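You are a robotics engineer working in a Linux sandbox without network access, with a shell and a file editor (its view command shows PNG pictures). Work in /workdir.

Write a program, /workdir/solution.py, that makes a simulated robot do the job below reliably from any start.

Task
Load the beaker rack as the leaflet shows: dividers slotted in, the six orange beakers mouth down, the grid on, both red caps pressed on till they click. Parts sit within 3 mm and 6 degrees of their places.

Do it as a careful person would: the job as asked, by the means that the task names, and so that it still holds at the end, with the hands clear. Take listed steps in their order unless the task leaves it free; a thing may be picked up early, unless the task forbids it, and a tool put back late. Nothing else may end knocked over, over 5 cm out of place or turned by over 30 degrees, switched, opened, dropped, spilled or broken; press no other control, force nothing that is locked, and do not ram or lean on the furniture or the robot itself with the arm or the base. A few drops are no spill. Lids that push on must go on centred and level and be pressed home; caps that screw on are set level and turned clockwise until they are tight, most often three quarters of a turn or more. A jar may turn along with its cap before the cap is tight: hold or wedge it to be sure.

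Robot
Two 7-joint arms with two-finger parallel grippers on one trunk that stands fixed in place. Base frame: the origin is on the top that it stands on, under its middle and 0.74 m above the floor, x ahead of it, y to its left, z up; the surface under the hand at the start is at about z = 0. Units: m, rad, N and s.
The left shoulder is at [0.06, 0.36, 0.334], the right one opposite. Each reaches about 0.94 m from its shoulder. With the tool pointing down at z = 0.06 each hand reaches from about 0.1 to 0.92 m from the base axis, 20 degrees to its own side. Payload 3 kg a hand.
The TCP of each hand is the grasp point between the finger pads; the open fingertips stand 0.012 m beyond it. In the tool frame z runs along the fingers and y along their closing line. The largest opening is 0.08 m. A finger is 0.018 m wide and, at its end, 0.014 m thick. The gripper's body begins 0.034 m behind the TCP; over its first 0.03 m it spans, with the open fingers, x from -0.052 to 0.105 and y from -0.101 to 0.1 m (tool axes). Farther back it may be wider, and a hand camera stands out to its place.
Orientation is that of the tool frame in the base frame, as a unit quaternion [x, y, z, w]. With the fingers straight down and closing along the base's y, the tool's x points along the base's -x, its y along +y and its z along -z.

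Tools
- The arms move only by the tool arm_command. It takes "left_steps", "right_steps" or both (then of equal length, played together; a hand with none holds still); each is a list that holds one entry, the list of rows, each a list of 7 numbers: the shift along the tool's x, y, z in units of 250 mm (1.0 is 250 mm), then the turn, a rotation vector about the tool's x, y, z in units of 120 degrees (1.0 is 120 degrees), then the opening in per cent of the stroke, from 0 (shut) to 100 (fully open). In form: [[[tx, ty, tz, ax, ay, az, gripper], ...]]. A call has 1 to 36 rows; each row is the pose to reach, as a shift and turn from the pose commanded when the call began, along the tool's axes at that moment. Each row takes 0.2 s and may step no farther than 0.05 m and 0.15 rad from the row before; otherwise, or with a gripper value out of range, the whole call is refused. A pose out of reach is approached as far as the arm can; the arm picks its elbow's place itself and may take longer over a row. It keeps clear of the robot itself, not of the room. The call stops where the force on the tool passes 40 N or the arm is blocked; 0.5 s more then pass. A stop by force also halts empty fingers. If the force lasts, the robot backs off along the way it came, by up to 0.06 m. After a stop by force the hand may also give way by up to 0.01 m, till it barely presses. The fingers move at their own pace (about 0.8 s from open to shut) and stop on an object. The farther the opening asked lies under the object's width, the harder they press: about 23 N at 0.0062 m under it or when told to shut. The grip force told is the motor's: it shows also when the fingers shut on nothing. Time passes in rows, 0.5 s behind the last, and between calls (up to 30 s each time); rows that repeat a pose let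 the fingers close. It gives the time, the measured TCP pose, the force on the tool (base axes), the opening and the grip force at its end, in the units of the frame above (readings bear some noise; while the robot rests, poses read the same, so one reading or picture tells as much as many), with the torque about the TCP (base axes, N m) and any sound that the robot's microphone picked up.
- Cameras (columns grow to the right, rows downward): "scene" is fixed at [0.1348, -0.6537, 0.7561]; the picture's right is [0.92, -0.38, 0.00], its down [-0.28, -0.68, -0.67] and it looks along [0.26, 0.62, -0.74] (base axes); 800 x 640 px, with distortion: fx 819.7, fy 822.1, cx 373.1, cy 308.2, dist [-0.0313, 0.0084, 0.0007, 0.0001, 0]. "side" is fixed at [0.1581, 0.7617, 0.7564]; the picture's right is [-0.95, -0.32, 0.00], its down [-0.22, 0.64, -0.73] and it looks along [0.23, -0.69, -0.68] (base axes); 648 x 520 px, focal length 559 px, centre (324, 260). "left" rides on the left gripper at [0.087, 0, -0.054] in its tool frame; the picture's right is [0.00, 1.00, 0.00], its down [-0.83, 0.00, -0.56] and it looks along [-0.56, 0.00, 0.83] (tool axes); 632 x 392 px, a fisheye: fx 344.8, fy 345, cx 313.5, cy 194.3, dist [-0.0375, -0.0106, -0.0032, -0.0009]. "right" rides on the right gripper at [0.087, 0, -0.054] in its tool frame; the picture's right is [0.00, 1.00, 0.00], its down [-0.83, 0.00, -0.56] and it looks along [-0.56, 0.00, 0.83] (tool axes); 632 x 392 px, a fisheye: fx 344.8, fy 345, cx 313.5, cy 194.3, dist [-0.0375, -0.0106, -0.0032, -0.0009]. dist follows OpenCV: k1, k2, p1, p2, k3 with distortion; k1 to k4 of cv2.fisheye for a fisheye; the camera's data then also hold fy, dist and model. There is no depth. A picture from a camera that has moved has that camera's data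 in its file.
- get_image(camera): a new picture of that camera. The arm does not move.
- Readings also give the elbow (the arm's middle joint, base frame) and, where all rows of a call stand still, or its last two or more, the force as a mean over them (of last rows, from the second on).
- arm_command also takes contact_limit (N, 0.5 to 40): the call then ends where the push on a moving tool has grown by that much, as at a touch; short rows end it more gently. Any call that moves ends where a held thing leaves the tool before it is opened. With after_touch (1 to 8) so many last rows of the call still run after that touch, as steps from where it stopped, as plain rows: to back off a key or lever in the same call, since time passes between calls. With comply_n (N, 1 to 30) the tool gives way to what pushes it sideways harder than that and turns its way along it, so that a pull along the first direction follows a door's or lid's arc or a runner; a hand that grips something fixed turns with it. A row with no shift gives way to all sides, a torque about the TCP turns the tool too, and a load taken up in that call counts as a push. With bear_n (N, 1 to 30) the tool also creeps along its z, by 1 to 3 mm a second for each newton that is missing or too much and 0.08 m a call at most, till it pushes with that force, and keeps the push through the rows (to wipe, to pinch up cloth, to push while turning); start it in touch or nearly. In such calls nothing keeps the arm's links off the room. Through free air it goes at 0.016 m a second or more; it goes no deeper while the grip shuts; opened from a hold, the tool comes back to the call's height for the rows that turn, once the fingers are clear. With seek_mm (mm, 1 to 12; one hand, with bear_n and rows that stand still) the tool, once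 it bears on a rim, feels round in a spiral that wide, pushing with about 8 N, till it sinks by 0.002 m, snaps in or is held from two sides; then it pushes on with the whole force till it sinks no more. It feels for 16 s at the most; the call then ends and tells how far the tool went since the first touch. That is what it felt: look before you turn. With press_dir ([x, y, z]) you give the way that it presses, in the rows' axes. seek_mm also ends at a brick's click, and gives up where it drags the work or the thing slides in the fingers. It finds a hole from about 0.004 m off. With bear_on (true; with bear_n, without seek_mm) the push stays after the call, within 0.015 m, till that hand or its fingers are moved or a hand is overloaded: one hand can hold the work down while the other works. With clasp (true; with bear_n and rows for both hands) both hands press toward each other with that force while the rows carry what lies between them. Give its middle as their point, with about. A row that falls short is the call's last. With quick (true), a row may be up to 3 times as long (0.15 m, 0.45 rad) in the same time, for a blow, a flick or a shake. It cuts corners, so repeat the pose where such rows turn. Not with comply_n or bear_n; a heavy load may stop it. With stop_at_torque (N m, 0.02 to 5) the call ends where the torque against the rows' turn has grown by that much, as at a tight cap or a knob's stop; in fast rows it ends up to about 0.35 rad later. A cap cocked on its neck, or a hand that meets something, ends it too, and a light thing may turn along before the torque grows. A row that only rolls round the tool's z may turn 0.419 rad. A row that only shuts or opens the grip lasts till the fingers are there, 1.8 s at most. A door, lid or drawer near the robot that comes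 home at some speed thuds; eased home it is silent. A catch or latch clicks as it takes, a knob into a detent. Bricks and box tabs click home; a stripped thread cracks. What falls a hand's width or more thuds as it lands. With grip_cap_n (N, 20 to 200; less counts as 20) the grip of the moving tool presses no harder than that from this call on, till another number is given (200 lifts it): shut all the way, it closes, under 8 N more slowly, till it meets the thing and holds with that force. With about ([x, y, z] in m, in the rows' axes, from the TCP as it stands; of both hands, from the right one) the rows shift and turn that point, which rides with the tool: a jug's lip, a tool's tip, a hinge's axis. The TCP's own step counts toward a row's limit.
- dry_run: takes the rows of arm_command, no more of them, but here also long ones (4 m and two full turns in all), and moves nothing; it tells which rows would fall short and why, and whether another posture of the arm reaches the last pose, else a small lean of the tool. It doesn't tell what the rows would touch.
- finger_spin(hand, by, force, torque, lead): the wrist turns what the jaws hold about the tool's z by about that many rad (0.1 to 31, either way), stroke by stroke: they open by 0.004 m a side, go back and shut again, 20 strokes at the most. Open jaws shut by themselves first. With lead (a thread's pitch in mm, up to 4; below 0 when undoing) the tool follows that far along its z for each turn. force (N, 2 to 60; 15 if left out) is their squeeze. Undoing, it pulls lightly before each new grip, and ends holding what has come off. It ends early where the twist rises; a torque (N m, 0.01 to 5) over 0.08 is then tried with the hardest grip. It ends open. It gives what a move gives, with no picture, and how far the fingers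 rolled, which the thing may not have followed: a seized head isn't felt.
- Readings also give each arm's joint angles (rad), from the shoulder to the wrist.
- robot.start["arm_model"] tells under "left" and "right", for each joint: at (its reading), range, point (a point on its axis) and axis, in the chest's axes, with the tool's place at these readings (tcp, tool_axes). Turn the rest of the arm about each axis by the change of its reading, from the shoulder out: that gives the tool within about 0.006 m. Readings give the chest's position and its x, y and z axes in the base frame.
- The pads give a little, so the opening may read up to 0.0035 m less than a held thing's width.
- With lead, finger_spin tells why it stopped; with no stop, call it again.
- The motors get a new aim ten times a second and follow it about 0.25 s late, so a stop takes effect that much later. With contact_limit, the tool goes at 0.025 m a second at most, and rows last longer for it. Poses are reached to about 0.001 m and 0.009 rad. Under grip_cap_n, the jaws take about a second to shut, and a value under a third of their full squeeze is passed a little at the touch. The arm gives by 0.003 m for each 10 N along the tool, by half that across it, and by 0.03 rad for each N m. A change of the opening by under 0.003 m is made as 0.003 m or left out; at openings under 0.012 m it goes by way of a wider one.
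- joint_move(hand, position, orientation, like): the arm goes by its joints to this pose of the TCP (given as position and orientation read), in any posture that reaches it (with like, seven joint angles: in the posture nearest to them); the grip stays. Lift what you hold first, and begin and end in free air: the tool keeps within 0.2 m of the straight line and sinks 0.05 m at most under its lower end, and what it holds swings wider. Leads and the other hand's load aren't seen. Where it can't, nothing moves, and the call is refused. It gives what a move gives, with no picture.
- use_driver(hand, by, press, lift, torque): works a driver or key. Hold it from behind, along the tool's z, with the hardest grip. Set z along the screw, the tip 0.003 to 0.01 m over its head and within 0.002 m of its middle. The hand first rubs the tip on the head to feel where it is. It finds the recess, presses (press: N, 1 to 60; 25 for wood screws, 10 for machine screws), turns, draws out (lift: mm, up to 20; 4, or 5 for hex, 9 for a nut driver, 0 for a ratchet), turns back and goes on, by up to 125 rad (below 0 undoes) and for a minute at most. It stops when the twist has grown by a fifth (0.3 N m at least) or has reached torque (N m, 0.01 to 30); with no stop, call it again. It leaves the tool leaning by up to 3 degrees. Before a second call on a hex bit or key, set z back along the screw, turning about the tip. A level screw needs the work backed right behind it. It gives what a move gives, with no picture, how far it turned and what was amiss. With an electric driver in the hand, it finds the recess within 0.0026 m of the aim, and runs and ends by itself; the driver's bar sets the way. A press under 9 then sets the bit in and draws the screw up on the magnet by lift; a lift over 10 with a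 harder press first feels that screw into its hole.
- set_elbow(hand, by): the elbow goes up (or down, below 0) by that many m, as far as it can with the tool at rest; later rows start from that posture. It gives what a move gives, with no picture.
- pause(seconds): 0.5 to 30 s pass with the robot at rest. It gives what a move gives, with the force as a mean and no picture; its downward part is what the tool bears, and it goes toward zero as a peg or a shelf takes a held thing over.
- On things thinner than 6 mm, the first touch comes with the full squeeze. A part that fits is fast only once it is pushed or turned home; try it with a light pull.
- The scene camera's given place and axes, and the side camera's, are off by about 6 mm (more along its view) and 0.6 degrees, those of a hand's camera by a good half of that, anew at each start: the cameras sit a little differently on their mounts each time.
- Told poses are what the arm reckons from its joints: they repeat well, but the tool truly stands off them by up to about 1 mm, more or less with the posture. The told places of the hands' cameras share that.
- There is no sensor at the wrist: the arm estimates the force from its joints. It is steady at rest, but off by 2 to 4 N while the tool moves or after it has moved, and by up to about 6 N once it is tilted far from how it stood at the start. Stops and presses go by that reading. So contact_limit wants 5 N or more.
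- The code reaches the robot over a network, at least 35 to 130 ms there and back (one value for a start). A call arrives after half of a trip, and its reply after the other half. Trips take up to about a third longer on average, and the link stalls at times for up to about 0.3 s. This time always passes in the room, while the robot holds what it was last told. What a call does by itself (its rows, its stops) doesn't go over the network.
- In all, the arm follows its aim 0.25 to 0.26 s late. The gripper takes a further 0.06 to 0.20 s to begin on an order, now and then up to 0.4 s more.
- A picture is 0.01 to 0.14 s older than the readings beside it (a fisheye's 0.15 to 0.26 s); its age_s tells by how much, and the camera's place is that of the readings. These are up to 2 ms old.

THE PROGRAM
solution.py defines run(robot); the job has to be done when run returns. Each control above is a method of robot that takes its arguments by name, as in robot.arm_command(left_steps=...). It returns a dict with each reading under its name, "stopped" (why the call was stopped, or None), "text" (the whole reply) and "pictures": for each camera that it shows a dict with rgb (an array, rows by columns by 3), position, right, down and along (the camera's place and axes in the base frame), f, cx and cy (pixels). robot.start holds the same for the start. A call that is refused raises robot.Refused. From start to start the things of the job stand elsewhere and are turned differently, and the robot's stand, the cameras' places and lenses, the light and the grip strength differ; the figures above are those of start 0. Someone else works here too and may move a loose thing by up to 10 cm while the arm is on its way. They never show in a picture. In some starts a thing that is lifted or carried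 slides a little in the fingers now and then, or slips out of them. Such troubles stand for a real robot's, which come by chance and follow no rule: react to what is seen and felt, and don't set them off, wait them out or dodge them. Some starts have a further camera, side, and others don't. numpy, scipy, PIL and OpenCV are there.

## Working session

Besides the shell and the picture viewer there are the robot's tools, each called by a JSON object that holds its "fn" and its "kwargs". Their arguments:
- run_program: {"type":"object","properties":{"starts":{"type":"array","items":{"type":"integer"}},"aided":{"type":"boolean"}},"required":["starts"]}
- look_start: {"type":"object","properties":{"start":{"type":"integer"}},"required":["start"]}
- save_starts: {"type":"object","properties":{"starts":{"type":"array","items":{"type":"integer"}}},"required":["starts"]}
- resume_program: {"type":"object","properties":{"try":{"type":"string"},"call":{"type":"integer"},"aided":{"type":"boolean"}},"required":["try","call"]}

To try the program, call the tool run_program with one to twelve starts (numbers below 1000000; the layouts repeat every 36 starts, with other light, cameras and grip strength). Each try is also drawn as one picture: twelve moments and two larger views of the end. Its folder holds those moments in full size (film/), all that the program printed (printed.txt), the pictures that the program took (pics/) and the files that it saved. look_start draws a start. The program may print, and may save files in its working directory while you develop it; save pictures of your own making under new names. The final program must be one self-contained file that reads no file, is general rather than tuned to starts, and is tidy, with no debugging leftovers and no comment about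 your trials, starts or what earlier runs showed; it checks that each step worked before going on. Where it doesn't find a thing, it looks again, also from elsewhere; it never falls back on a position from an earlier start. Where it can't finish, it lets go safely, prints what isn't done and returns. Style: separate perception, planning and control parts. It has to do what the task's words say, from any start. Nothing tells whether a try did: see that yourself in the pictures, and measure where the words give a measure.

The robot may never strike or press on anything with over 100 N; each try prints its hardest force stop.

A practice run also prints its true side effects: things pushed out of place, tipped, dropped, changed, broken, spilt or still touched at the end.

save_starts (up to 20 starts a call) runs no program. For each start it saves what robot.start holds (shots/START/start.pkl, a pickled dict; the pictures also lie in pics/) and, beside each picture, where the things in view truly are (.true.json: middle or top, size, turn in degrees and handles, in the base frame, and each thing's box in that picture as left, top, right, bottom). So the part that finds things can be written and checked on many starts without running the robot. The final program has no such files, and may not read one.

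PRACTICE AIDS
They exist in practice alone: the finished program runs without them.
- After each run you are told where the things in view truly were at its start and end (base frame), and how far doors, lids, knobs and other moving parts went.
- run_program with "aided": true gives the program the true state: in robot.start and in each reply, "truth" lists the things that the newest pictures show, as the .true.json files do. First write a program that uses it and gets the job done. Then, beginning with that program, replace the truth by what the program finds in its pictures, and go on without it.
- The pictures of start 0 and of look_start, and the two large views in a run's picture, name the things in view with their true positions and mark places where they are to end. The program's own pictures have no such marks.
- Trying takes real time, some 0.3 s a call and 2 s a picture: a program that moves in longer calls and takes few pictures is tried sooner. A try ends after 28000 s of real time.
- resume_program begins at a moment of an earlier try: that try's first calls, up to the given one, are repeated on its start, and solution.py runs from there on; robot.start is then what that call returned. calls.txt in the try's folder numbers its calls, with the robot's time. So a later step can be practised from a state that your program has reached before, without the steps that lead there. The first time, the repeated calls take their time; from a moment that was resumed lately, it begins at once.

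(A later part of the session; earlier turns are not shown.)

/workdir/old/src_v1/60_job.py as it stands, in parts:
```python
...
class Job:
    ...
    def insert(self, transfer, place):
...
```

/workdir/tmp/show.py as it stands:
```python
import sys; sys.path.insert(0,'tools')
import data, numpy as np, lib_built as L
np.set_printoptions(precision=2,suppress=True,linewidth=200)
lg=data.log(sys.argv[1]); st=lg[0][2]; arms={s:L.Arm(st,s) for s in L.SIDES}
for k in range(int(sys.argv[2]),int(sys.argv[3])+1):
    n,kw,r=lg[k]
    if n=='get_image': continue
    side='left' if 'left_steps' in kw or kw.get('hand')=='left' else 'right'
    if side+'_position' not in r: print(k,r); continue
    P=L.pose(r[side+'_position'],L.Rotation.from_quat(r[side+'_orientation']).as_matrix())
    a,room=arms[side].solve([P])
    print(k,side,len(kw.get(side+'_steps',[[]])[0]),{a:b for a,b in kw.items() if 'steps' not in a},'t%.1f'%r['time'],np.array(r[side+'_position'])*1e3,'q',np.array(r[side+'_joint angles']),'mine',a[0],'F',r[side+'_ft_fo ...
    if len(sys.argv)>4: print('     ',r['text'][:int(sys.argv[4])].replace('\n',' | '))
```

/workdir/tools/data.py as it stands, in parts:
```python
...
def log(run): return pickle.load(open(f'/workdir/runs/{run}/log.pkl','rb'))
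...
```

{"fn": "run_program", "kwargs": {"starts": [6,10,2], "aided": true}}

```text
start 6: the program ran to its end; ended at 1044 s after 511 calls; force stops 1, the hardest at 59 N; side effects: none; picture: runs/019_start6/film.png
truly, at the start (base frame, m): small blue beaker rack middle [0.255, -0.011, 0.057], turned -160.0 degrees; long divider middle [0.335, 0.228, 0.036], turned 0.0 degrees; short divider middle [0.335, 0.28, 0.036], turned 0.0 degrees; short divider middle [0.335, 0.332, 0.036], turned 0.0 degrees; orange beaker middle [0.247, -0.168, 0.04], turned 3.0 degrees; orange beaker middle [0.133, -0.215, 0.04], turned 2.0 degrees; orange beaker middle [0.348, -0.169, 0.04], turned -2.0 degrees; orange beaker middle [0.299, -0.29, 0.04], turned -28.0 degrees; orange beaker middle [0.458, -0.164, 0.04], turned -30.0 degrees; orange beaker middle [0.473, -0.287, 0.04], turned 11.0 degrees; hold-down grid middle [0.48, 0.035, 0.014], turned -93.0 degrees; red locking cap middle [0.386, 0.446, 0.01], turned -124.0 degrees; red locking cap middle [0.181, 0.185, 0.01], turned 24.0 degrees; beaker rack leaflet middle [0.648, -0.013, 0.133], turned -90.0 degrees
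truly, at the end (base frame, m): small blue beaker rack middle [0.255, -0.011, 0.057], turned -159.0 degrees; long divider middle [0.256, -0.012, 0.036], turned -159.0 degrees; short divider middle [0.224, -0.024, 0.036], turned -69.0 degrees; short divider middle [0.287, 0.0, 0.036], turned -69.0 degrees; orange beaker middle [0.244, 0.019, 0.048], turned 54.0 degrees; orange beaker middle [0.204, -0.067, 0.048], turned -149.0 degrees; orange beaker middle [0.268, -0.044, 0.048], turned 167.0 degrees; orange beaker middle [0.181, -0.003, 0.048], turned 32.0 degrees; orange beaker middle [0.33, -0.02, 0.048], turned 170.0 degrees; orange beaker middle [0.308, 0.043, 0.048], turned -158.0 degrees; hold-down grid middle [0.256, -0.012, 0.105], turned 21.0 degrees; red locking cap middle [0.15, -0.051, 0.107], turned -136.0 degrees; red locking cap middle [0.361, 0.028, 0.107], turned 64.0 degrees; spacer sleeve middle [0.315, 0.595, 0.015], turned 0.0 degrees; black thumb nut middle [0.373, 0.595, 0.009], turned 0.0 degrees; knurled brass nozzle middle [0.431, 0.595, 0.02], turned 0.0 degrees
The rack is loaded.

start 10: the program ran to its end; ended at 2310 s after 1052 calls; force stops 0; side effects: none; picture: runs/019_start10/film.png
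truly, at the start (base frame, m): 
truly, at the end (base frame, m): small blue beaker rack middle [0.224, -0.124, 0.057], turned 127.0 degrees; long divider middle [0.225, -0.124, 0.036], turned -53.0 degrees; short divider middle [0.205, -0.097, 0.035], turned 37.0 degrees; short divider middle [0.246, -0.151, 0.037], turned 37.0 degrees; orange beaker middle [0.157, -0.091, 0.046], turned -52.0 degrees; orange beaker middle [0.238, -0.198, 0.048], turned 92.0 degrees; orange beaker middle [0.21, -0.05, 0.048], turned -116.0 degrees; orange beaker middle [0.197, -0.143, 0.047], turned 102.0 degrees; orange beaker middle [0.291, -0.159, 0.05], turned 85.0 degrees; orange beaker middle [0.25, -0.103, 0.049], turned 165.0 degrees; hold-down grid middle [0.223, -0.125, 0.105], turned 127.0 degrees; red locking cap middle [0.291, -0.215, 0.109], turned -169.0 degrees; red locking cap middle [0.156, -0.034, 0.105], turned -122.0 degrees; grey wash arm middle [0.255, 0.67, 0.011], turned -90.0 degrees; spacer sleeve middle [0.315, 0.445, 0.015], turned 0.0 degrees; black thumb nut middle [0.373, 0.445, 0.009], turned 0.0 degrees
The rack is loaded.

start 2: the program ran to its end; ended at 3586 s after 1672 calls; force stops 0; side effects: none; picture: runs/019_start2/film.png
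truly, at the start (base frame, m): 
truly, at the end (base frame, m): small blue beaker rack middle [0.207, -0.069, 0.057], turned 3.0 degrees; long divider middle [0.207, -0.069, 0.036], turned 3.0 degrees; short divider middle [0.241, -0.067, 0.036], turned -87.0 degrees; short divider middle [0.174, -0.07, 0.035], turned -87.0 degrees; orange beaker middle [0.141, -0.105, 0.046], turned -74.0 degrees; orange beaker middle [0.276, -0.099, 0.049], turned 108.0 degrees; orange beaker middle [0.272, -0.03, 0.049], turned -85.0 degrees; orange beaker middle [0.138, -0.038, 0.046], turned -55.0 degrees; orange beaker middle [0.208, -0.103, 0.048], turned 10.0 degrees; orange beaker middle [0.206, -0.033, 0.048], turned 7.0 degrees; hold-down grid middle [0.206, -0.069, 0.105], turned 3.0 degrees; red locking cap middle [0.093, -0.075, 0.104], turned 150.0 degrees; red locking cap middle [0.319, -0.063, 0.109], turned 31.0 degrees; spacer sleeve middle [0.315, 0.545, 0.015], turned 0.0 degrees; black thumb nut middle [0.373, 0.545, 0.009], turned 0.0 degrees; knurled brass nozzle middle [0.431, 0.545, 0.02], turned 0.0 degrees
The rack is loaded.
```

```bash
cd /workdir; cut -c1-220 runs/019_start6/notes.txt | head -150
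```

```text
#35 cal left rack(0.2550 -0.0115 0.0030 y20.5 l0.1 s0.00) [3.0 -2.6 0.1 -0.5 0.1 0.1] 6
#56 cal right rack(0.2551 -0.0111 0.0031 y20.5 l0.1 s0.00) [-1.3 -2.3 4.0 0.1 0.1 -0.3] 6
#56 survey rack(0.2551 -0.0111 0.0031 y20.5 l0.1 s0.00) divider stand(0.3347 0.2789 -0.0016 y0.0 l1.0 s0.72) long divider(0.3350 0.2300 0.0067 y0.1 l2.3 s0.89) short divider(0.3348 0.3326 0.0062 y0.0 l0.6 s0.86) short di
#63 pick right long divider(0.3353 0.2283 0.0080 y-0.0 l0.2 s0.91) moved [0.3 -1.7 1.4 -2.1 0.2 -0.1] grip [0.0 0.0 49.0 -0.0 -172.0 -0.0] 6.08 place
#66   confirm 78 0.96 [-3.3 -0.1 0.2 -0.0 -0.1 -0.0]
#68   confirm 52 0.94 [0.5 0.0 0.4 0.0 0.0 0.0]
#69 gripped 0.004 23.3
#72   rack 690 0.98 [0.0 0.1 0.0 -0.0 0.0 -0.0]
#74   rack 1374 0.97 [0.1 -0.0 0.0 0.0 -0.0 0.0]
#77     > {'stopped': 'row 21 (right hand): the force on the tool changed '}
#77 inserted right True [-0.6 0.5 0.6 0.1 0.1 -0.1] [1.7, 0.5, 1.6]
#88   rack 2667 0.88 [-0.2 -0.0 0.0 0.0 -0.0 0.0]
#88   placed 706 0.82 [ 0.4  0.6  0.4  0.2 -0.   0. ]
#97 pick left short divider(0.3345 0.2797 0.0064 y0.0 l0.1 s0.99) moved [-0.4 -0.8 1.4 -0.5 -0.0 0.2] grip [27.0 0.0 50.0 -0.0 -156.0 -0.0] 5.13 place
#100   confirm 154 0.96 [0.3 -0.1 0.6 -0.2 -0.0 -0.0]
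#102   confirm 130 0.92 [2.1 0.2 0.5 -0.1 -0.0 0.1]
#103 gripped 0.004 23.7
#107   rack 1060 0.8 [0.1 -0.2 0.0 -0.0 0.0 -0.1]
#109   rack 2043 0.81 [-0.1 -0.0 0.0 0.0 -0.0 0.1]
#112     > {'stopped': 'row 20 (left hand): the force on the tool changed b'}
#112 inserted left True [0.1 -0.5 -0.6 -0.1 -0.2 0.1] [0.0, -1.9, -0.6]
#123   rack 2872 0.84 [-0.2 -0.2 -0.0 0.0 -0.0 0.0]
#123   placed 438 0.78 [-0.7 -0.4  0.1 -0.  -0.   0.2]
#130 pick left short divider(0.3346 0.3317 0.0067 y0.0 l0.2 s0.99) moved [-0.2 -0.9 0.5 -0.7 -0.1 0.0] grip [27.0 0.0 50.0 -0.0 -156.0 -0.0] 5.15 place
#133   confirm 152 0.91 [-0.1 0.5 0.3 -0.1 0.0 0.1]
#135   confirm 130 0.8 [2.0 0.3 0.7 0.2 0.0 -0.0]
#136 gripped 0.004 23.4
#140   rack 994 0.81 [0.3 0.1 -0.0 -0.0 0.0 -0.0]
#142   rack 1894 0.82 [-0.1 -0.2 -0.0 0.0 -0.0 0.0]
#145 inserted left False [-0.3 -0.1 -0.9 -0.1 0.1 0.0] [-1.4, -0.1, 5.9]
#156   rack 2345 0.8 [0.1 -0.3 -0.0 -0.0 0.0 -0.2]
#156     other 485 0.76 [-0.4 -0.4  0.3 -0.   0.   0.1]
#156   placed 534 0.82 [-1.1  0.2  0.3  0.1 -0.   0.3]
#166 pick right beaker(0.1329 -0.2156 -0.0008 y0.0 l0.5 s1.00) moved [-0.2 -0.1 0.0 -0.2 0.3 0.0] grip [0.0 0.0 81.0 -0.0 -136.0 -0.0] 3.56 place
#169   confirm 80 1 [0.4 -0.1 0.5 -0.2 -0.1 -0.0]
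#171   confirm 68 0.94 [0.2 0.0 0.3 -0.1 -0.1 -0.0]
#172 gripped 0.047 23.3
#176   load 60 0.77 [0.1 0.5 -0.2 -0.1 -0.1 -0.4]
#176   rack 379 0.79 [0.3 0.4 0.0 0.0 -0.0 0.1]
#178   load 60 0.73 [0.0 -0.0 -0.2 0.0 -0.1 0.0]
#178   rack 790 0.79 [0.0 -0.1 -0.0 -0.0 0.0 -0.1]
#181 inserted right False [0.2 -0.9 1.6 -0.3 0.2 -0.3] [0.7, -0.6, 1.6]
#193   rack 2165 0.8 [-0.3 0.1 0.0 0.0 0.0 -0.0]
#193   placed 187 0.81 [ 0.2 -2.9  0.1 -0.  -0.   0. ]
#193 SETBACK a beaker does not sit in its place [250.6  -4.7 180.1]
#200 pick right beaker(0.2447 0.0183 0.0078 y20.5 l0.2 s0.78) moved [0.1 0.4 -0.1 0.1 -0.1 -0.0] grip [0.0 0.0 81.0 0.0 180.0 0.0] 5.36 place
#203   confirm 58 0.67 [-0.1 -0.1 0.1 0.0 0.0 -0.0]
#205   confirm 53 0.47 [-0.4 -0.1 0.1 0.1 0.1 -0.0]
#206 gripped 0.0462 23.1
#210   rack 531 0.81 [-0.0 -0.0 0.0 0.0 -0.0 0.0]
#212   rack 971 0.75 [0.2 0.0 0.0 -0.0 0.0 -0.0]
#215 inserted right False [-0.3 -0.1 0.5 -0.3 0.3 0.1] [-1.2, 0.5, 0.9]
#225   rack 2019 0.82 [-0.2 0.0 0.0 -0.0 0.0 -0.0]
#225   placed 172 0.66 [ 0.  0. -0.  0.  0. -0.]
#230     > {'stopped': 'ft hand): the force on the tool passed its limit at', 'stops so far': '1, the hardest at 59 N', 'stopped (left hand)': 'the force on the tool passed its limit at 59 N (the readings are from after 
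#230 SETBACK the left arm met something [650.8  87.2 282.7]
#231     > {'stops so far': '1, the hardest at 59 N'}
#232     > {'stops so far': '1, the hardest at 59 N'}
#233     > {'stops so far': '1, the hardest at 59 N'}
#234 SETBACK the left hand has no clear way [ 349.8 -319.8  160. ]
#235     > {'stops so far': '1, the hardest at 59 N'}
#236     > {'stops so far': '1, the hardest at 59 N'}
#237     > {'stops so far': '1, the hardest at 59 N'}
#239     > {'stops so far': '1, the hardest at 59 N'}
#240     > {'stops so far': '1, the hardest at 59 N'}
#241     > {'stops so far': '1, the hardest at 59 N'}
#242 pick left beaker(0.2987 -0.2899 -0.0001 y-0.0 l0.1 s0.99) moved [-0.3 0.0 1.1 0.1 -0.1 -0.0] grip [0.0 0.0 74.0 0.0 172.0 0.0] 5.17 place
#243     > {'stops so far': '1, the hardest at 59 N'}
#244     > {'stops so far': '1, the hardest at 59 N'}
#245   confirm 82 0.99 [0.3 0.3 0.2 0.1 -0.1 -0.0]
#246     > {'stops so far': '1, the hardest at 59 N'}
#247   confirm 82 0.77 [0.2 0.1 0.1 0.1 -0.1 -0.0]
#248     > {'stops so far': '1, the hardest at 59 N'}
#248 gripped 0.0477 22.6
#250     > {'stops so far': '1, the hardest at 59 N'}
#251     > {'stops so far': '1, the hardest at 59 N'}
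#252   load 70 0.59 [-0.1 0.1 0.8 -0.1 0.4 0.1]
#252   rack 778 0.72 [-0.2 -0.3 -0.0 0.0 -0.0 0.0]
#253     > {'stops so far': '1, the hardest at 59 N'}
#254   load 70 0.66 [0.5 -0.0 0.3 0.1 1.1 -0.0]
#254   rack 1445 0.7 [0.0 0.0 -0.0 -0.0 0.0 -0.0]
#255     > {'stops so far': '1, the hardest at 59 N'}
#256     > {'stops so far': '1, the hardest at 59 N'}
#257     > {'stops so far': '1, the hardest at 59 N'}
#257 inserted left False [0.4 -0.1 2.1 0.3 -0.1 0.3] [-1.6, -0.4, -0.8]
#258     > {'stops so far': '1, the hardest at 59 N'}
#259     > {'stops so far': '1, the hardest at 59 N'}
#260     > {'stops so far': '1, the hardest at 59 N'}
#262     > {'stops so far': '1, the hardest at 59 N'}
#263     > {'stops so far': '1, the hardest at 59 N'}
#265     > {'stops so far': '1, the hardest at 59 N'}
#266     > {'stops so far': '1, the hardest at 59 N'}
#267   rack 1909 0.74 [0.1 0.0 -0.0 -0.0 -0.0 0.0]
#267     other 178 0.74 [-0.1 -0.   0.   0.   0.   0. ]
#267   placed 216 0.6 [ 0.8  0.1  0.1 -0.  -0.   0. ]
#268     > {'stops so far': '1, the hardest at 59 N'}
#269     > {'stops so far': '1, the hardest at 59 N'}
#270     > {'stops so far': '1, the hardest at 59 N'}
#272     > {'stops so far': '1, the hardest at 59 N'}
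#273     > {'stops so far': '1, the hardest at 59 N'}
#274 pick left beaker(0.2467 -0.1679 -0.0001 y-0.0 l0.1 s0.99) moved [-0.1 0.0 0.5 0.0 -0.1 -0.0] grip [0.0 0.0 74.0 0.0 180.0 0.0] 5.67 place
#275     > {'stops so far': '1, the hardest at 59 N'}
#276     > {'stops so far': '1, the hardest at 59 N'}
#277   confirm 82 0.99 [-0.0 0.1 0.2 0.0 -0.1 -0.0]
#278     > {'stops so far': '1, the hardest at 59 N'}
#279   confirm 77 0.94 [-0.1 0.2 0.1 0.2 -0.0 0.0]
#280     > {'stops so far': '1, the hardest at 59 N'}
#280 gripped 0.0475 23.1
#282     > {'stops so far': '1, the hardest at 59 N'}
#283     > {'stops so far': '1, the hardest at 59 N'}
#284   load 62 0.76 [0.3 -0.1 0.1 0.1 0.4 -0.0]
#284   rack 606 0.7 [0.1 -0.1 -0.0 0.0 -0.0 0.1]
#285     > {'stops so far': '1, the hardest at 59 N'}
#286   load 62 0.73 [0.2 -0.0 0.2 -0.1 0.4 0.0]
#286   rack 1079 0.7 [0.0 -0.0 0.0 -0.0 0.0 -0.0]
#287     > {'stops so far': '1, the hardest at 59 N'}
#288     > {'stops so far': '1, the hardest at 59 N'}
#289     > {'stops so far': '1, the hardest at 59 N'}
#289 inserted left False [-0.3 -0.7 1.0 -0.1 0.1 0.1] [0.1, -0.4, -0.6]
#290     > {'stops so far': '1, the hardest at 59 N'}
#291     > {'stops so far': '1, the hardest at 59 N'}
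#292     > {'stops so far': '1, the hardest at 59 N'}
#294     > {'stops so far': '1, the hardest at 59 N'}
#295     > {'stops so far': '1, the hardest at 59 N'}
#297     > {'stops so far': '1, the hardest at 59 N'}
#298     > {'stops so far': '1, the hardest at 59 N'}
#299   rack 2167 0.75 [-0.3 -0.0 -0.0 -0.0 0.0 -0.1]
#299     other 162 0.84 [ 0.1 -0.   0.   0.   0.   0. ]
#299     other 181 0.76 [ 1. -0.  0. -0.  0.  0.]
#299   placed 197 0.65 [-0.2 -1.2  0.   0.  -0.  -0. ]
#300     > {'stops so far': '1, the hardest at 59 N'}
#301     > {'stops so far': '1, the hardest at 59 N'}
#302     > {'stops so far': '1, the hardest at 59 N'}
#304     > {'stops so far': '1, the hardest at 59 N'}
#305     > {'stops so far': '1, the hardest at 59 N'}
#306 pick left beaker(0.3479 -0.1698 0.0001 y-0.0 l0.2 s0.99) moved [-0.2 -0.2 0.6 -0.0 -0.0 -0.0] grip [0.0 0.0 74.0 0.0 180.0 0.0] 5.65 place
#307     > {'stops so far': '1, the hardest at 59 N'}
#308     > {'stops so far': '1, the hardest at 59 N'}
#309   confirm 82 0.85 [-0.2 0.2 -0.1 0.1 0.2 0.0]
#310     > {'stops so far': '1, the hardest at 59 N'}
#311   confirm 82 0.62 [0.0 0.0 -0.6 0.0 0.1 0.0]
#312     > {'stops so far': '1, the hardest at 59 N'}
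#312 gripped 0.0466 23.3
#314     > {'stops so far': '1, the hardest at 59 N'}
#315     > {'stops so far': '1, the hardest at 59 N'}
#316     > {'stops so far': '1, the hardest at 59 N'}
#317   load 60 0.62 [0.3 0.1 -0.1 0.1 -0.0 -0.0]
#317   rack 682 0.79 [-0.0 -0.2 -0.0 0.0 -0.0 0.1]
#318     > {'stops so far': '1, the hardest at 59 N'}
#319   load 61 0.82 [0.6 0.0 0.2 0.1 1.9 0.0]
```

```bash
cd /workdir; for s in 10 2; do echo == $s; wc -l runs/019_start$s/notes.txt; grep -E "SETBACK|moved |search|REFUSED|set down|handover|>" runs/019_start$s/notes.txt | grep -v "pick" | cut -c1-200 | head -40; grep -c pick runs/019_start$s/notes.txt; done
```

```text
== 10
252 runs/019_start10/notes.txt
#78     > {'stopped': 'row 21 (left hand): the force on the tool changed b'}
#141     > {'stopped': 'row 20 (left hand): the force on the tool changed b'}
#713     > {'stopped': 'row 9 (right hand): the force on the tool changed b'}
#713 SETBACK the beaker does not go in [148.1 -95.5 132.8]
#716 SETBACK the left hand has no clear way [149.4 -95.8 218.3]
#912 SETBACK the rack is not where it was [ 214.5 -135.4  253. ]
#926 SETBACK the rack is not where it was [ 214.2 -135.2  253.4]
#969     > {'stopped': 'row 12 (left hand): the force on the tool changed b'}
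#1004     > {'stopped': 'row 13 (left hand): the force on the tool changed b', 'heard': 'snap'}
#1039     > {'stopped': 'row 10 (left hand): the force on the tool changed b'}
#1040     > {'stopped': 'row 10 (left hand): the force on the tool changed b', 'heard': 'snap'}
12
== 2
341 runs/019_start2/notes.txt
#82     > {'stopped': 'row 20 (left hand): the force on the tool changed b'}
#117     > {'stopped': 'row 6 (left hand): the force on the tool changed by'}
#117 SETBACK the short divider does not go in [242.6 -92.9  99.1]
#1341     > {'stopped': 'row 10 (right hand): the force on the tool changed '}
#1341 SETBACK the beaker does not go in [279.1 -97.5 132.3]
#1381 SETBACK the left hand has no clear way
#1581     > {'stopped': 'row 13 (left hand): the force on the tool changed b'}
#1619     > {'stopped': 'row 10 (left hand): the force on the tool changed b'}
#1620     > {'stopped': 'row 9 (left hand): the force on the tool changed by'}
#1621     > {'stopped': 'row 12 (left hand): the force on the tool changed b', 'heard': 'snap'}
#1659     > {'stopped': 'row 11 (left hand): the force on the tool changed b', 'heard': 'snap'}
12
```

```bash
cd /workdir; grep -v "stops so far" runs/019_start6/notes.txt | sed -n '95,200p' | cut -c1-200; echo; cut -c1-180 runs/019_start10/notes.txt | sed -n '24,130p'
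```

```text
#332   placed 200 0.78 [ 0.3 -0.7  0.1 -0.   0.   0. ]
#341 pick right beaker(0.4580 -0.1644 -0.0002 y0.0 l0.1 s1.00) moved [0.1 0.2 -0.0 0.2 0.1 0.0] grip [0.0 0.0 74.0 0.0 180.0 0.0] 5.83 place
#344   confirm 82 1 [-0.3 0.1 0.1 -0.0 0.1 -0.0]
#346   confirm 72 0.9 [-0.0 0.2 -0.0 -0.0 0.1 -0.0]
#347 gripped 0.047 23
#352   load 55 0.64 [0.4 0.1 -0.0 -0.0 0.6 -0.0]
#352   rack 513 0.83 [0.2 0.2 0.0 -0.0 0.0 -0.0]
#354   load 56 0.61 [0.6 0.1 0.0 -0.1 1.1 0.0]
#354   rack 930 0.8 [-0.1 -0.0 0.0 0.0 -0.0 0.1]
#357 inserted right False [-0.3 0.7 1.2 -0.2 -0.0 0.0] [-1.0, 2.1, -0.2]
#367   rack 1344 0.75 [-0.0 0.0 0.0 -0.0 -0.0 0.0]
#367     other 136 0.88 [0.  0.3 0.1 0.  0.  0. ]
#367     other 68 1 [0.8 0.6 0.1 0.  0.  0. ]
#367     other 137 0.89 [-0.1 -1.6  0.1 -0.   0.   0. ]
#367     other 183 0.79 [ 0.3 -0.6  0.1  0.  -0.  -0. ]
#367   placed 177 0.77 [-0.7  0.1  0.  -0.   0.   0. ]
#374 pick right beaker(0.4728 -0.2873 -0.0004 y0.0 l0.1 s1.00) moved [0.1 0.2 0.4 0.0 0.1 0.0] grip [0.0 0.0 74.0 0.0 180.0 0.0] 5.71 place
#377   confirm 82 1 [-0.3 -0.0 0.3 0.1 0.1 0.0]
#379   confirm 72 0.97 [-0.2 -0.0 0.2 0.1 0.1 0.0]
#380 gripped 0.047 22.8
#385   load 55 0.73 [0.3 0.0 0.0 -0.1 0.5 -0.0]
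#385   rack 546 0.68 [0.2 -0.2 0.0 -0.0 0.0 -0.0]
#387   load 55 0.82 [-0.0 -0.1 0.1 0.0 -0.0 -0.0]
#387   rack 1018 0.67 [-0.2 -0.1 0.0 -0.0 0.0 -0.0]
#390 inserted right False [0.1 -0.1 1.6 -0.3 -0.1 0.2] [-2.6, -0.1, -1.1]
#400   rack 1224 0.64 [0.1 0.2 0.0 0.0 -0.0 0.1]
#400     other 97 0.93 [0.2 0.4 0.1 0.1 0.  0. ]
#400     other 130 0.78 [1.1 0.2 0.1 0.  0.  0. ]
#400     other 197 0.72 [-0.1 -1.3  0.1 -0.   0.   0. ]
#400     other 179 0.79 [ 0.5 -0.5  0.1  0.  -0.  -0. ]
#400     other 199 0.7 [-0.7  0.4  0.1  0.  -0.  -0. ]
#400   placed 200 0.65 [ 0.4 -1.5  0.1 -0.  -0.  -0. ]
#409 pick left grid(0.4800 0.0348 0.0009 y86.8 l0.1 s0.99) moved [-0.3 -0.3 -0.7 -0.1 0.1 -0.0] grip [0.0 0.0 21.0 123.1 -123.1 8.6] 6.14 place
#412   confirm 381 0.99 [0.0 0.2 -0.2 -0.1 0.1 0.1]
#414   confirm 327 0.98 [-0.1 0.5 0.2 0.0 0.0 0.0]
#415 gripped 0.06 22.9
#419   load 350 0.7 [0.2 -0.0 -0.1 0.1 -0.2 0.1]
#419   rack 234 0.81 [-0.1 -0.1 -0.0 -0.0 0.0 -0.0]
#421   load 350 0.7 [-0.0 -0.0 -0.0 -0.0 0.0 -0.0]
#421   rack 468 0.8 [0.0 -0.0 -0.0 -0.0 0.0 -0.0]
#424 inserted left True [-0.1 -0.0 1.7 0.0 0.3 0.2] [-0.6, -2.0, -2.0]
#434   rack 1154 0.65 [-0.2 -0.1 0.0 -0.0 0.0 -0.0]
#434   placed 1266 0.92 [ 0.2 -0.2  1.3 -0.1  0.   0.3]
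#442 pick left cap(0.3868 0.4459 -0.0007 y0.0 l0.1 s0.96) moved [0.7 0.3 -2.3 -0.2 -0.0 0.0] grip [0.0 0.0 23.0 -0.0 -164.0 -0.0] 5 place
#445   confirm 60 0.95 [-0.1 -0.1 0.5 -0.1 0.0 0.0]
#447   confirm 60 0.78 [0.1 0.1 0.7 -0.0 0.0 0.0]
#448 gripped 0.019 22.8
#453   load 32 0.84 [-0.6 -0.0 0.5 -0.0 -0.1 -0.0]
#453   rack 293 0.71 [-0.1 0.3 0.0 0.0 -0.0 0.1]
#455   load 32 0.72 [0.3 0.0 -0.2 -0.0 0.0 -0.0]
#455   rack 537 0.76 [0.0 -0.0 -0.0 -0.0 0.0 -0.0]
#458 inserted left True [-0.2 -0.4 1.6 0.1 0.1 -0.1] [0.4, -1.5, 1.6]
#469   rack 695 0.65 [0.0 -0.5 -0.0 -0.0 0.0 -0.2]
#469   placed 172 0.9 [-0.  -0.2  1.5 -0.   0.   0. ]
#476 SETBACK the right hand has no clear way [181.4 102.5 154.1]
#483 pick right cap(0.1813 0.1849 -0.0005 y0.0 l0.1 s0.78) moved [0.2 0.5 -0.7 -0.0 -0.0 0.0] grip [0.0 0.0 22.1 0.0 172.0 0.0] 5.04 place
#486   confirm 60 0.98 [-0.5 -0.2 0.1 0.0 -0.0 -0.0]
#488   confirm 60 0.45 [0.9 -0.4 0.3 -0.0 0.0 0.0]
#489 gripped 0.0192 23.3
#493   rack 294 0.85 [0.1 0.5 0.0 0.0 -0.0 0.1]
#495   rack 533 0.83 [0.0 -0.1 0.0 0.0 -0.0 0.1]
#498 inserted right True [0.1 0.0 2.9 0.0 0.2 -0.1] [-0.4, 0.3, -0.4]
#509   rack 758 0.87 [0.4 -0.2 0.0 0.0 -0.0 0.1]
#509     other 41 1 [-2.6  1.1 -0.1 -0.   0.   0. ]
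#509   placed 172 0.97 [-0.1 -0.1  1.4  0.  -0.  -0. ]

#130   confirm 97 0.92 [0.1 0.1 0.2 0.2 0.0 0.2]
#132   confirm 66 0.98 [-0.3 -0.1 -0.4 0.2 -0.0 0.1]
#133 gripped 0.004 35.7
#136   rack 931 0.61 [-0.2 0.2 0.0 -0.0 -0.0 0.3]
#138   rack 1670 0.55 [0.0 -0.1 0.0 -0.0 -0.0 0.1]
#141     > {'stopped': 'row 20 (left hand): the force on the tool changed b'}
#141 inserted left True [0.4 -0.0 1.5 0.1 0.0 0.1] [-0.7, 0.6, 1.6]
#151   rack 2398 0.82 [0.2 0.1 0.0 0.0 0.0 -0.2]
#151     other 483 0.86 [-0.8 -0.   0.8 -0.1 -0.1 -0.1]
#151   placed 402 0.83 [-1.2  0.   0.8  0.   0.   0.2]
#160 pick right beaker(0.2141 -0.3327 -0.0003 y0.0 l0.3 s0.99) moved [0.4 0.1 0.3 0.1 0.1 0.0] grip [0.0 0.0 81.0 -0.0 -132.0 -0.0] 3.28 place
#163   confirm 80 1 [-0.1 -0.1 0.2 0.0 -0.0 0.0]
#165   confirm 35 0.97 [0.0 -0.1 -0.1 0.0 0.0 0.0]
#166 gripped 0.0466 34.9
#170   load 26 1 [-0.9 -0.0 -1.1 0.0 -1.1 0.0]
#170   rack 164 0.3 [2.4 -0.2 0.0 0.0 0.0 -1.4]
#182   load 26 1 [-0.8 -0.0 -0.7 0.0 -0.8 0.0]
#182   rack 154 0.36 [2.4 -0.4 0.0 0.0 0.0 -1.4]
#195   load 26 1 [-0.5 -0.0 -0.6 0.0 -0.6 0.0]
#195   rack 149 0.38 [2.3 -0.3 0.0 0.0 0.0 -1.4]
#207   load 26 1 [-0.2 -0.0 -0.1 0.0 -0.2 0.0]
#207   rack 129 0.4 [2.5 -0.1 0.0 0.0 0.0 -1.3]
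#219   load 26 1 [-0.2 -0.0 -0.1 0.0 -0.1 0.0]
#219   rack 82 0.4 [-6.9 -0.6 -0.1 0.0 0.0 -2.3]
#231   load 26 1 [-0.1 -0.0 -0.1 0.0 -0.1 0.0]
#231   rack 138 0.38 [2.1 -0.4 0.0 0.0 0.0 -1.4]
#243   load 26 1 [-0.1 -0.0 0.1 0.0 -0.0 0.0]
#243   rack 138 0.36 [1.9 -0.6 0.0 0.0 0.0 -1.6]
#256   load 26 1 [-0.0 -0.0 0.0 0.0 0.0 0.0]
#256   rack 135 0.36 [1.8 4.7 0.1 -0.0 -0.0 1.6]
#268   load 26 1 [-0.2 -0.1 -0.2 0.0 -0.2 0.0]
#268   rack 124 0.41 [2.4 0.8 0.1 -0.1 -0.1 3.4]
#280   load 26 1 [-0.2 -0.0 -0.2 0.0 -0.2 0.0]
#280   rack 128 0.38 [2.0 -0.4 0.0 0.0 0.0 -1.4]
#292   load 26 1 [-0.2 -0.1 -0.1 0.0 -0.2 0.0]
#292   rack 135 0.35 [2.1 -0.7 0.0 0.0 0.0 -1.5]
#304   load 26 1 [-0.2 -0.0 -0.1 0.0 -0.2 0.0]
#304   rack 128 0.44 [2.2 0.2 0.0 0.0 0.0 -1.5]
#317   load 26 1 [-0.1 -0.0 -0.1 0.0 -0.1 0.0]
#317   rack 126 0.42 [2.2 -0.3 0.0 0.0 0.0 -1.5]
#329   load 26 1 [0.1 0.0 0.0 0.0 0.1 0.0]
#329   rack 121 0.4 [1.8 -0.1 0.0 0.0 0.0 -1.5]
#341   load 26 1 [-0.0 -0.0 0.1 0.0 0.0 0.0]
#341   rack 125 0.39 [2.1 -0.4 0.0 0.0 0.0 -1.5]
#353   load 26 1 [-0.1 -0.0 -0.1 0.0 -0.1 0.0]
#353   rack 124 0.42 [1.8 -0.0 0.0 0.0 0.0 -1.9]
#365   load 26 1 [-0.1 -0.0 -0.1 0.0 -0.1 0.0]
#365   rack 125 0.39 [1.9 -0.5 0.0 0.0 0.0 -1.6]
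#378   load 26 1 [-0.1 0.0 -0.1 0.0 -0.1 0.0]
#378   rack 121 0.39 [2.0 -0.1 0.0 0.0 0.0 -1.7]
#390   load 26 1 [-0.1 -0.0 -0.2 0.0 -0.2 0.0]
#390   rack 63 0.41 [-6.1 -0.4 -0.1 0.0 0.0 -2.3]
#402   load 26 1 [-0.2 -0.0 -0.2 0.0 -0.2 0.0]
#402   rack 58 0.47 [-5.0 -0.3 -0.1 0.0 0.0 -2.3]
#414   load 26 1 [-0.2 -0.0 -0.3 0.0 -0.3 0.0]
#414   rack 119 0.42 [2.0 -0.3 0.0 0.0 0.0 -1.4]
#427   load 26 1 [-0.2 -0.0 -0.2 0.0 -0.2 0.0]
#427   rack 118 0.42 [1.9 -0.4 0.0 0.0 0.0 -1.5]
#439   load 26 1 [-0.2 -0.0 -0.1 0.0 -0.2 0.0]
#439   rack 43 0.42 [-6.9 -0.2 -0.1 0.0 0.0 -1.8]
#451   load 26 0.96 [-0.2 0.0 -0.1 0.0 -0.1 0.0]
#451   rack 115 0.42 [1.7 -0.5 0.0 0.0 0.0 -1.4]
#463   load 26 0.92 [-0.2 -0.0 -0.2 0.0 -0.2 0.0]
#463   rack 116 0.42 [1.8 -0.3 0.0 0.0 0.0 -1.5]
#476   load 26 0.92 [-0.2 -0.0 -0.2 0.0 -0.2 0.0]
#476   rack 116 0.45 [1.6 -0.1 0.0 0.0 0.0 -1.4]
#488   load 26 0.92 [-0.1 -0.0 -0.1 0.0 -0.1 0.0]
#488   rack 113 0.4 [1.7 -0.1 0.0 0.0 0.0 -1.3]
#500   load 26 0.92 [-0.1 -0.0 -0.1 0.0 -0.1 0.0]
#500   rack 87 0.37 [1.5 4.9 0.1 -0.0 -0.0 1.4]
#512   load 26 0.92 [-0.1 -0.0 -0.0 0.0 -0.1 0.0]
#512   rack 83 0.43 [1.6 4.4 0.1 -0.0 -0.0 1.9]
#525   load 26 0.92 [-0.1 0.0 -0.1 0.0 -0.1 0.0]
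#525   rack 87 0.43 [1.6 4.6 0.1 -0.0 -0.0 1.6]
#537   load 26 0.92 [-0.1 -0.0 -0.1 0.0 -0.1 0.0]
#537   rack 74 0.41 [2.1 0.0 0.0 -0.1 -0.1 3.8]
#549   load 26 0.92 [-0.1 -0.0 -0.1 0.0 -0.1 0.0]
#549   rack 86 0.42 [1.7 -0.2 0.0 -0.0 -0.0 0.2]
#561   load 26 0.88 [-0.2 -0.0 -0.1 0.0 -0.1 0.0]
#561   rack 51 0.45 [1.2 6.6 0.1 -0.0 -0.0 1.9]
#574   load 26 0.92 [-0.1 -0.0 -0.2 0.0 -0.1 0.0]
#574   rack 80 0.4 [1.9 5.1 0.1 -0.0 -0.0 1.5]
#586   load 25 0.88 [-0.1 -0.0 -0.1 0.0 -0.1 0.0]
#586   rack 73 0.49 [1.9 -0.1 0.0 -0.0 -0.0 0.1]
#598   load 25 0.92 [-0.1 0.0 -0.1 0.0 -0.1 0.0]
#598   rack 63 0.4 [1.1 -0.2 0.0 -0.0 -0.0 0.1]
#610   load 25 0.92 [-0.1 -0.0 -0.1 0.0 -0.1 0.0]
#610   rack 64 0.44 [1.7 0.2 0.0 -0.0 -0.0 0.2]
#623   load 25 0.92 [-0.1 -0.0 -0.1 0.0 -0.1 0.0]
#623   rack 66 0.5 [1.8 -0.2 0.0 -0.0 -0.0 0.4]
#635   load 25 0.88 [-0.1 0.0 0.0 0.0 -0.0 0.0]
#635   rack 74 0.45 [1.4 0.0 0.0 0.0 0.0 -1.2]
#647   load 25 0.88 [-0.1 -0.0 -0.1 0.0 -0.1 0.0]
#647   rack 47 0.38 [1.7 6.3 0.1 -0.0 -0.0 1.8]
#659   load 26 0.88 [-0.1 -0.0 -0.1 0.0 -0.1 0.0]
#659   rack 63 0.46 [1.8 -0.1 0.0 -0.0 -0.0 0.3]
#672   load 26 0.85 [-0.0 0.0 -0.1 -0.0 -0.1 0.0]
#672   rack 48 0.46 [0.9 7.0 0.1 -0.0 -0.0 1.8]
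#684   load 25 0.84 [-0.1 0.0 0.0 -0.0 -0.0 -0.0]
#684   rack 36 0.47 [1.5 7.0 0.1 -0.0 -0.0 1.3]
#696   load 25 0.84 [-0.0 0.0 0.0 -0.0 -0.0 -0.0]
#696   rack 35 0.57 [1.2 6.5 0.1 -0.0 -0.0 1.9]
#708   load 26 0.85 [-0.1 -0.0 -0.1 0.0 -0.1 0.0]
#708   rack 46 0.61 [1.2 7.3 0.1 -0.0 -0.0 1.7]
#710   load 25 0.84 [-0.1 0.0 0.1 -0.0 -0.0 -0.0]
#710   rack 185 0.41 [-1.5 -7.3 -0.1 0.0 0.0 -1.7]
#713     > {'stopped': 'row 9 (right hand): the force on the tool changed b'}
```

```bash
cd /workdir; python3 tmp/show.py 019_start6 225 240 | cut -c1-420; ls -la --time-style=full-iso runs/019_start*/ | head -60
```

```text
226 right 0 {'hand': 'right', 'position': [0.4400681085893685, -0.2922568715007511, 0.25423173394644927], 'orientation': [-0.24826406259302244, 0.95808369153875, -0.06913853769518878, -0.12514175097728297], 'like': [0.17689955757457793, -0.24072442825991053, 0.0585, 2.5143675137685833, -0.14299049023669141, 1.1211438254967376, -0.19635669834702293]} t474.6 [ 440.1 -292.4  254.9] q [ 0.18 -0.24  0.06  2.51 -0.14  1.12
227 right 0 {'hand': 'right', 'position': [0.3299999830796695, -0.6599999812053337, 0.3399999729151906], 'orientation': [0.3826834323579516, 0.9238795325142404, -3.2848390089688027e-08, 6.881458254127519e-08], 'like': [-0.8382008848508441, -0.4464488565198211, 0.0, 2.5067350275371663, 1.9019526617125438e-05, 1.0812876509934755, -0.052713396694045844]} t477.2 [ 329.4 -660.9  339.9] q [-0.86 -0.45  0.02  2.51  0.01  1.
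228 left 3 {} t478.4 [330.3 660.1 339.8] q [-0.85 -0.45  0.01  2.51  0.01  1.08 -0.06] mine [-0.84 -0.45  0.    2.51 -0.    1.08 -0.05] F [-0.5, -1.5, -0.8] 
229 left 0 {'hand': 'left', 'position': [0.6556921573606663, 0.2598264049225779, 0.3122868645043892], 'orientation': [0.6584032524523594, 0.7513635279395458, -0.041313454943516584, -0.015849431630947795], 'like': [0.1453817512638404, 0.22479507101670224, 0.007, 1.8124368031448879, 0.055265418500278, 1.1761898917538345, -1.3098644667812471]} t481.1 [656.4 259.7 312. ] q [ 0.13  0.23  0.02  1.81  0.05  1.18 -1.31] mine
230 left 0 {'hand': 'left', 'position': [0.34993463847681316, -0.31933436544851157, 0.1604364963395189], 'orientation': [0.9622501932495311, -0.25783415898606726, -0.08418593158102432, -0.02255750374093551], 'like': [1.1427635025276808, 0.8965901420334045, 0.0, 1.1168736062897757, 0.105530837000556, 1.272379783507669, -2.560728933562494]} t482.7 [650.8  87.2 282.7] q [ 0.41  0.41  0.    1.62  0.07  1.21 -1.64] mine [
231 left 3 {} t491.8 [651.1  88.7 283. ] q [ 0.41  0.41  0.    1.62  0.07  1.21 -1.64] mine [ 0.41  0.41  0.    1.62  0.07  1.21 -1.64] F [-1.7, -1.5, -0.8] 
232 left 0 {'hand': 'left', 'position': [0.34993463847681316, -0.31933436544851157, 0.1604364963395189], 'orientation': [0.9622501932495311, -0.25783415898606726, -0.08418593158102432, -0.02255750374093551], 'like': [1.1427635025276808, 0.8965901420334045, 0.0, 1.1168736062897757, 0.105530837000556, 1.272379783507669, -2.560728933562494]} t494.1 [ 348.5 -319.7  159.3] q [ 1.17  0.9  -0.04  1.12  0.14  1.27 -2.57] min
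233 left 3 {} t495.3 [ 349.8 -319.8  160. ] q [ 1.17  0.9  -0.04  1.12  0.14  1.27 -2.58] mine [ 1.14  0.9   0.    1.12  0.11  1.27 -2.56] F [-1.9, -1.9, -0.9] 
235 left 3 {} t504.3 [ 349.8 -319.8  160. ] q [ 1.17  0.9  -0.04  1.11  0.14  1.27 -2.58] mine [ 1.14  0.9   0.    1.12  0.11  1.27 -2.56] F [-1.8, -2.1, -1.0] 
236 left 0 {'hand': 'left', 'position': [0.34993463847681316, -0.31933436544851157, 0.1604364963395189], 'orientation': [0.9622501932495311, -0.25783415898606726, -0.08418593158102432, -0.02255750374093551], 'like': [1.1427635025276808, 0.8965901420334045, 0.0, 1.1168736062897757, 0.105530837000556, 1.272379783507669, -2.560728933562494]} t505.4 [ 349.6 -319.9  159.9] q [ 1.14  0.9   0.01  1.12  0.1   1.27 -2.56] min
237 left 3 {} t506.6 [ 349.7 -319.9  160. ] q [ 1.14  0.9   0.01  1.12  0.1   1.27 -2.56] mine [ 1.14  0.9   0.    1.12  0.11  1.27 -2.56] F [-1.4, -1.9, -1.0] 
239 left 0 {'hand': 'left', 'position': [0.29907041525907563, -0.2899110637612678, 0.23904357457316436], 'orientation': [0.8638636226828353, 0.49876560496905537, -0.06115349036461367, 0.035110729433679044], 'like': [1.19612008027022, 0.4816160019981666, 0.0, 1.662286321911431, 0.13954091124203036, 0.9144542399137513, -0.9788467743943818]} t509.7 [ 299.1 -290.   238.9] q [ 1.18  0.48  0.03  1.67  0.12  0.9  -0.96] min
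240 left 0 {'hand': 'left', 'position': [0.29907041526000344, -0.2899110637635479, 0.20904357457380496], 'orientation': [0.8638636226830418, 0.4987656049691252, -0.06115349036373434, 0.03511072942914154], 'like': [1.1975174778080373, 0.5191709960068573, 0.0, 1.6839171418259635, 0.14630141691596024, 0.8557076347470906, -0.9882708716908484]} t510.6 [ 299.1 -290.1  209.1] q [ 1.17  0.52  0.03  1.69  0.12  0.85 -0.97] mi
runs/019_start10/:
total 4036
drwxr-xr-x  4 agent agent    4096 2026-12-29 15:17:06.643859644 +0000 .
drwxr-xr-x 75 agent agent    4096 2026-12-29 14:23:12.247723223 +0000 ..
-rw-r--r--  1 agent agent   24976 1970-01-01 00:00:00.000000000 +0000 calls.txt
drwxr-xr-x  2 agent agent    4096 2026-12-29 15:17:06.031859619 +0000 film
-rw-r--r--  1 agent agent 1448149 1970-01-01 00:00:00.000000000 +0000 film.png
-rw-r--r--  1 agent agent 2488800 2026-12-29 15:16:16.931857548 +0000 log.pkl
-rw-r--r--  1 agent agent   14708 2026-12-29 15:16:16.941985960 +0000 notes.txt
drwxr-xr-x  2 agent agent   20480 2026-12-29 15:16:13.249931449 +0000 pics
-rw-r--r--  1 agent agent      20 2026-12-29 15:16:16.867857545 +0000 printed.txt
-rw-r--r--  1 agent agent  110041 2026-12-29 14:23:12.256920397 +0000 solution.py

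runs/019_start2/:
total 5312
drwxr-xr-x  4 agent agent    4096 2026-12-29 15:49:23.795941350 +0000 .
drwxr-xr-x 75 agent agent    4096 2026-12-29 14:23:12.247723223 +0000 ..
-rw-r--r--  1 agent agent   40680 1970-01-01 00:00:00.000000000 +0000 calls.txt
drwxr-xr-x  2 agent agent    4096 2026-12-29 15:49:23.559941340 +0000 film
-rw-r--r--  1 agent agent 1310431 1970-01-01 00:00:00.000000000 +0000 film.png
-rw-r--r--  1 agent agent 3891636 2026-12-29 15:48:01.135937864 +0000 log.pkl
-rw-r--r--  1 agent agent   19076 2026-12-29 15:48:01.144636291 +0000 notes.txt
drwxr-xr-x  2 agent agent   36864 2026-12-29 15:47:56.045591314 +0000 pics
-rw-r--r--  1 agent agent      20 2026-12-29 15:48:01.098020967 +0000 printed.txt
-rw-r--r--  1 agent agent  110041 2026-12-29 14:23:12.042693964 +0000 solution.py

runs/019_start6/:
total 3588
drwxr-xr-x  4 agent agent    4096 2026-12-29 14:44:19.783776685 +0000 .
drwxr-xr-x 75 agent agent    4096 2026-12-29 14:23:12.247723223 +0000 ..
-rw-r--r--  1 agent agent   11727 1970-01-01 00:00:00.000000000 +0000 calls.txt
drwxr-xr-x  2 agent agent    4096 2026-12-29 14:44:19.467776672 +0000 film
-rw-r--r--  1 agent agent 1405232 1970-01-01 00:00:00.000000000 +0000 film.png
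-rw-r--r--  1 agent agent 2086206 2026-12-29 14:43:40.795775041 +0000 log.pkl
-rw-r--r--  1 agent agent   21461 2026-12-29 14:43:40.803025741 +0000 notes.txt
drwxr-xr-x  2 agent agent   12288 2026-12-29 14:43:35.233169047 +0000 pics
-rw-r--r--  1 agent agent      20 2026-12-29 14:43:40.771775040 +0000 printed.txt
-rw-r--r--  1 agent agent  110041 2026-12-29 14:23:09.423084950 +0000 solution.py
```

```bash
cd /workdir; python3 - <<'E'
import sys; sys.path.insert(0,'tools')
import data
lg=data.log('019_start6')
print(lg[230][2]['text'][:1800])
E
grep survey runs/019_start6/notes.txt | cut -c 700-; ls runs/019_start6/film; sed -n 225,235p runs/019_start6/calls.txt
```

```text
time: 482.7
left_position: [0.6508, 0.0872, 0.2827]
left_orientation: [0.848, 0.526, -0.055, -0.02]
left_ft_force: [-1.6, -0.8, -0.6]
left_moment: [0.03, -0.22, 0.13]
left_width: 0.08
left_finger_force: 0.0
left_joint angles: [0.412, 0.408, 0.003, 1.616, 0.07, 1.213, -1.644]
left_elbow: [0.2439, 0.2791, 0.591]
right_position: [0.3305, -0.6601, 0.34]
right_orientation: [0.383, 0.924, 0.0, 0.0]
right_ft_force: [-0.9, -0.8, -0.5]
right_moment: [0.05, -0.21, 0.03]
right_width: 0.08
right_finger_force: 0.1
right_joint angles: [-0.855, -0.447, 0.017, 2.506, 0.009, 1.08, -0.058]
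right_elbow: [0.0201, -0.3121, 0.6549]
chest position: [0.0, -0.0, 0.3341]
chest axes: [[1.0, -0.0002, 0.0], [0.0002, 1.0, 0.0], [0.0, 0.0, 1.0]]
stops so far: 1, the hardest at 59 N
stopped (left hand): the force on the tool passed its limit at 59 N (the readings are from after the stop); the commanded pose is now the measured one

00_0s.png
01_43s.png
02_76s.png
03_139s.png
04_181s.png
05_259s.png
06_333s.png
07_464s.png
08_578s.png
09_794s.png
10_935s.png
11_1044s.png
225 464.9 s get_image
226 474.6 s joint_move
227 477.2 s joint_move
228 478.4 s arm_command
229 481.1 s joint_move
230 482.7 s joint_move
231 491.8 s arm_command
232 494.1 s joint_move
233 495.3 s arm_command
234 495.4 s get_image
235 504.3 s arm_command
```

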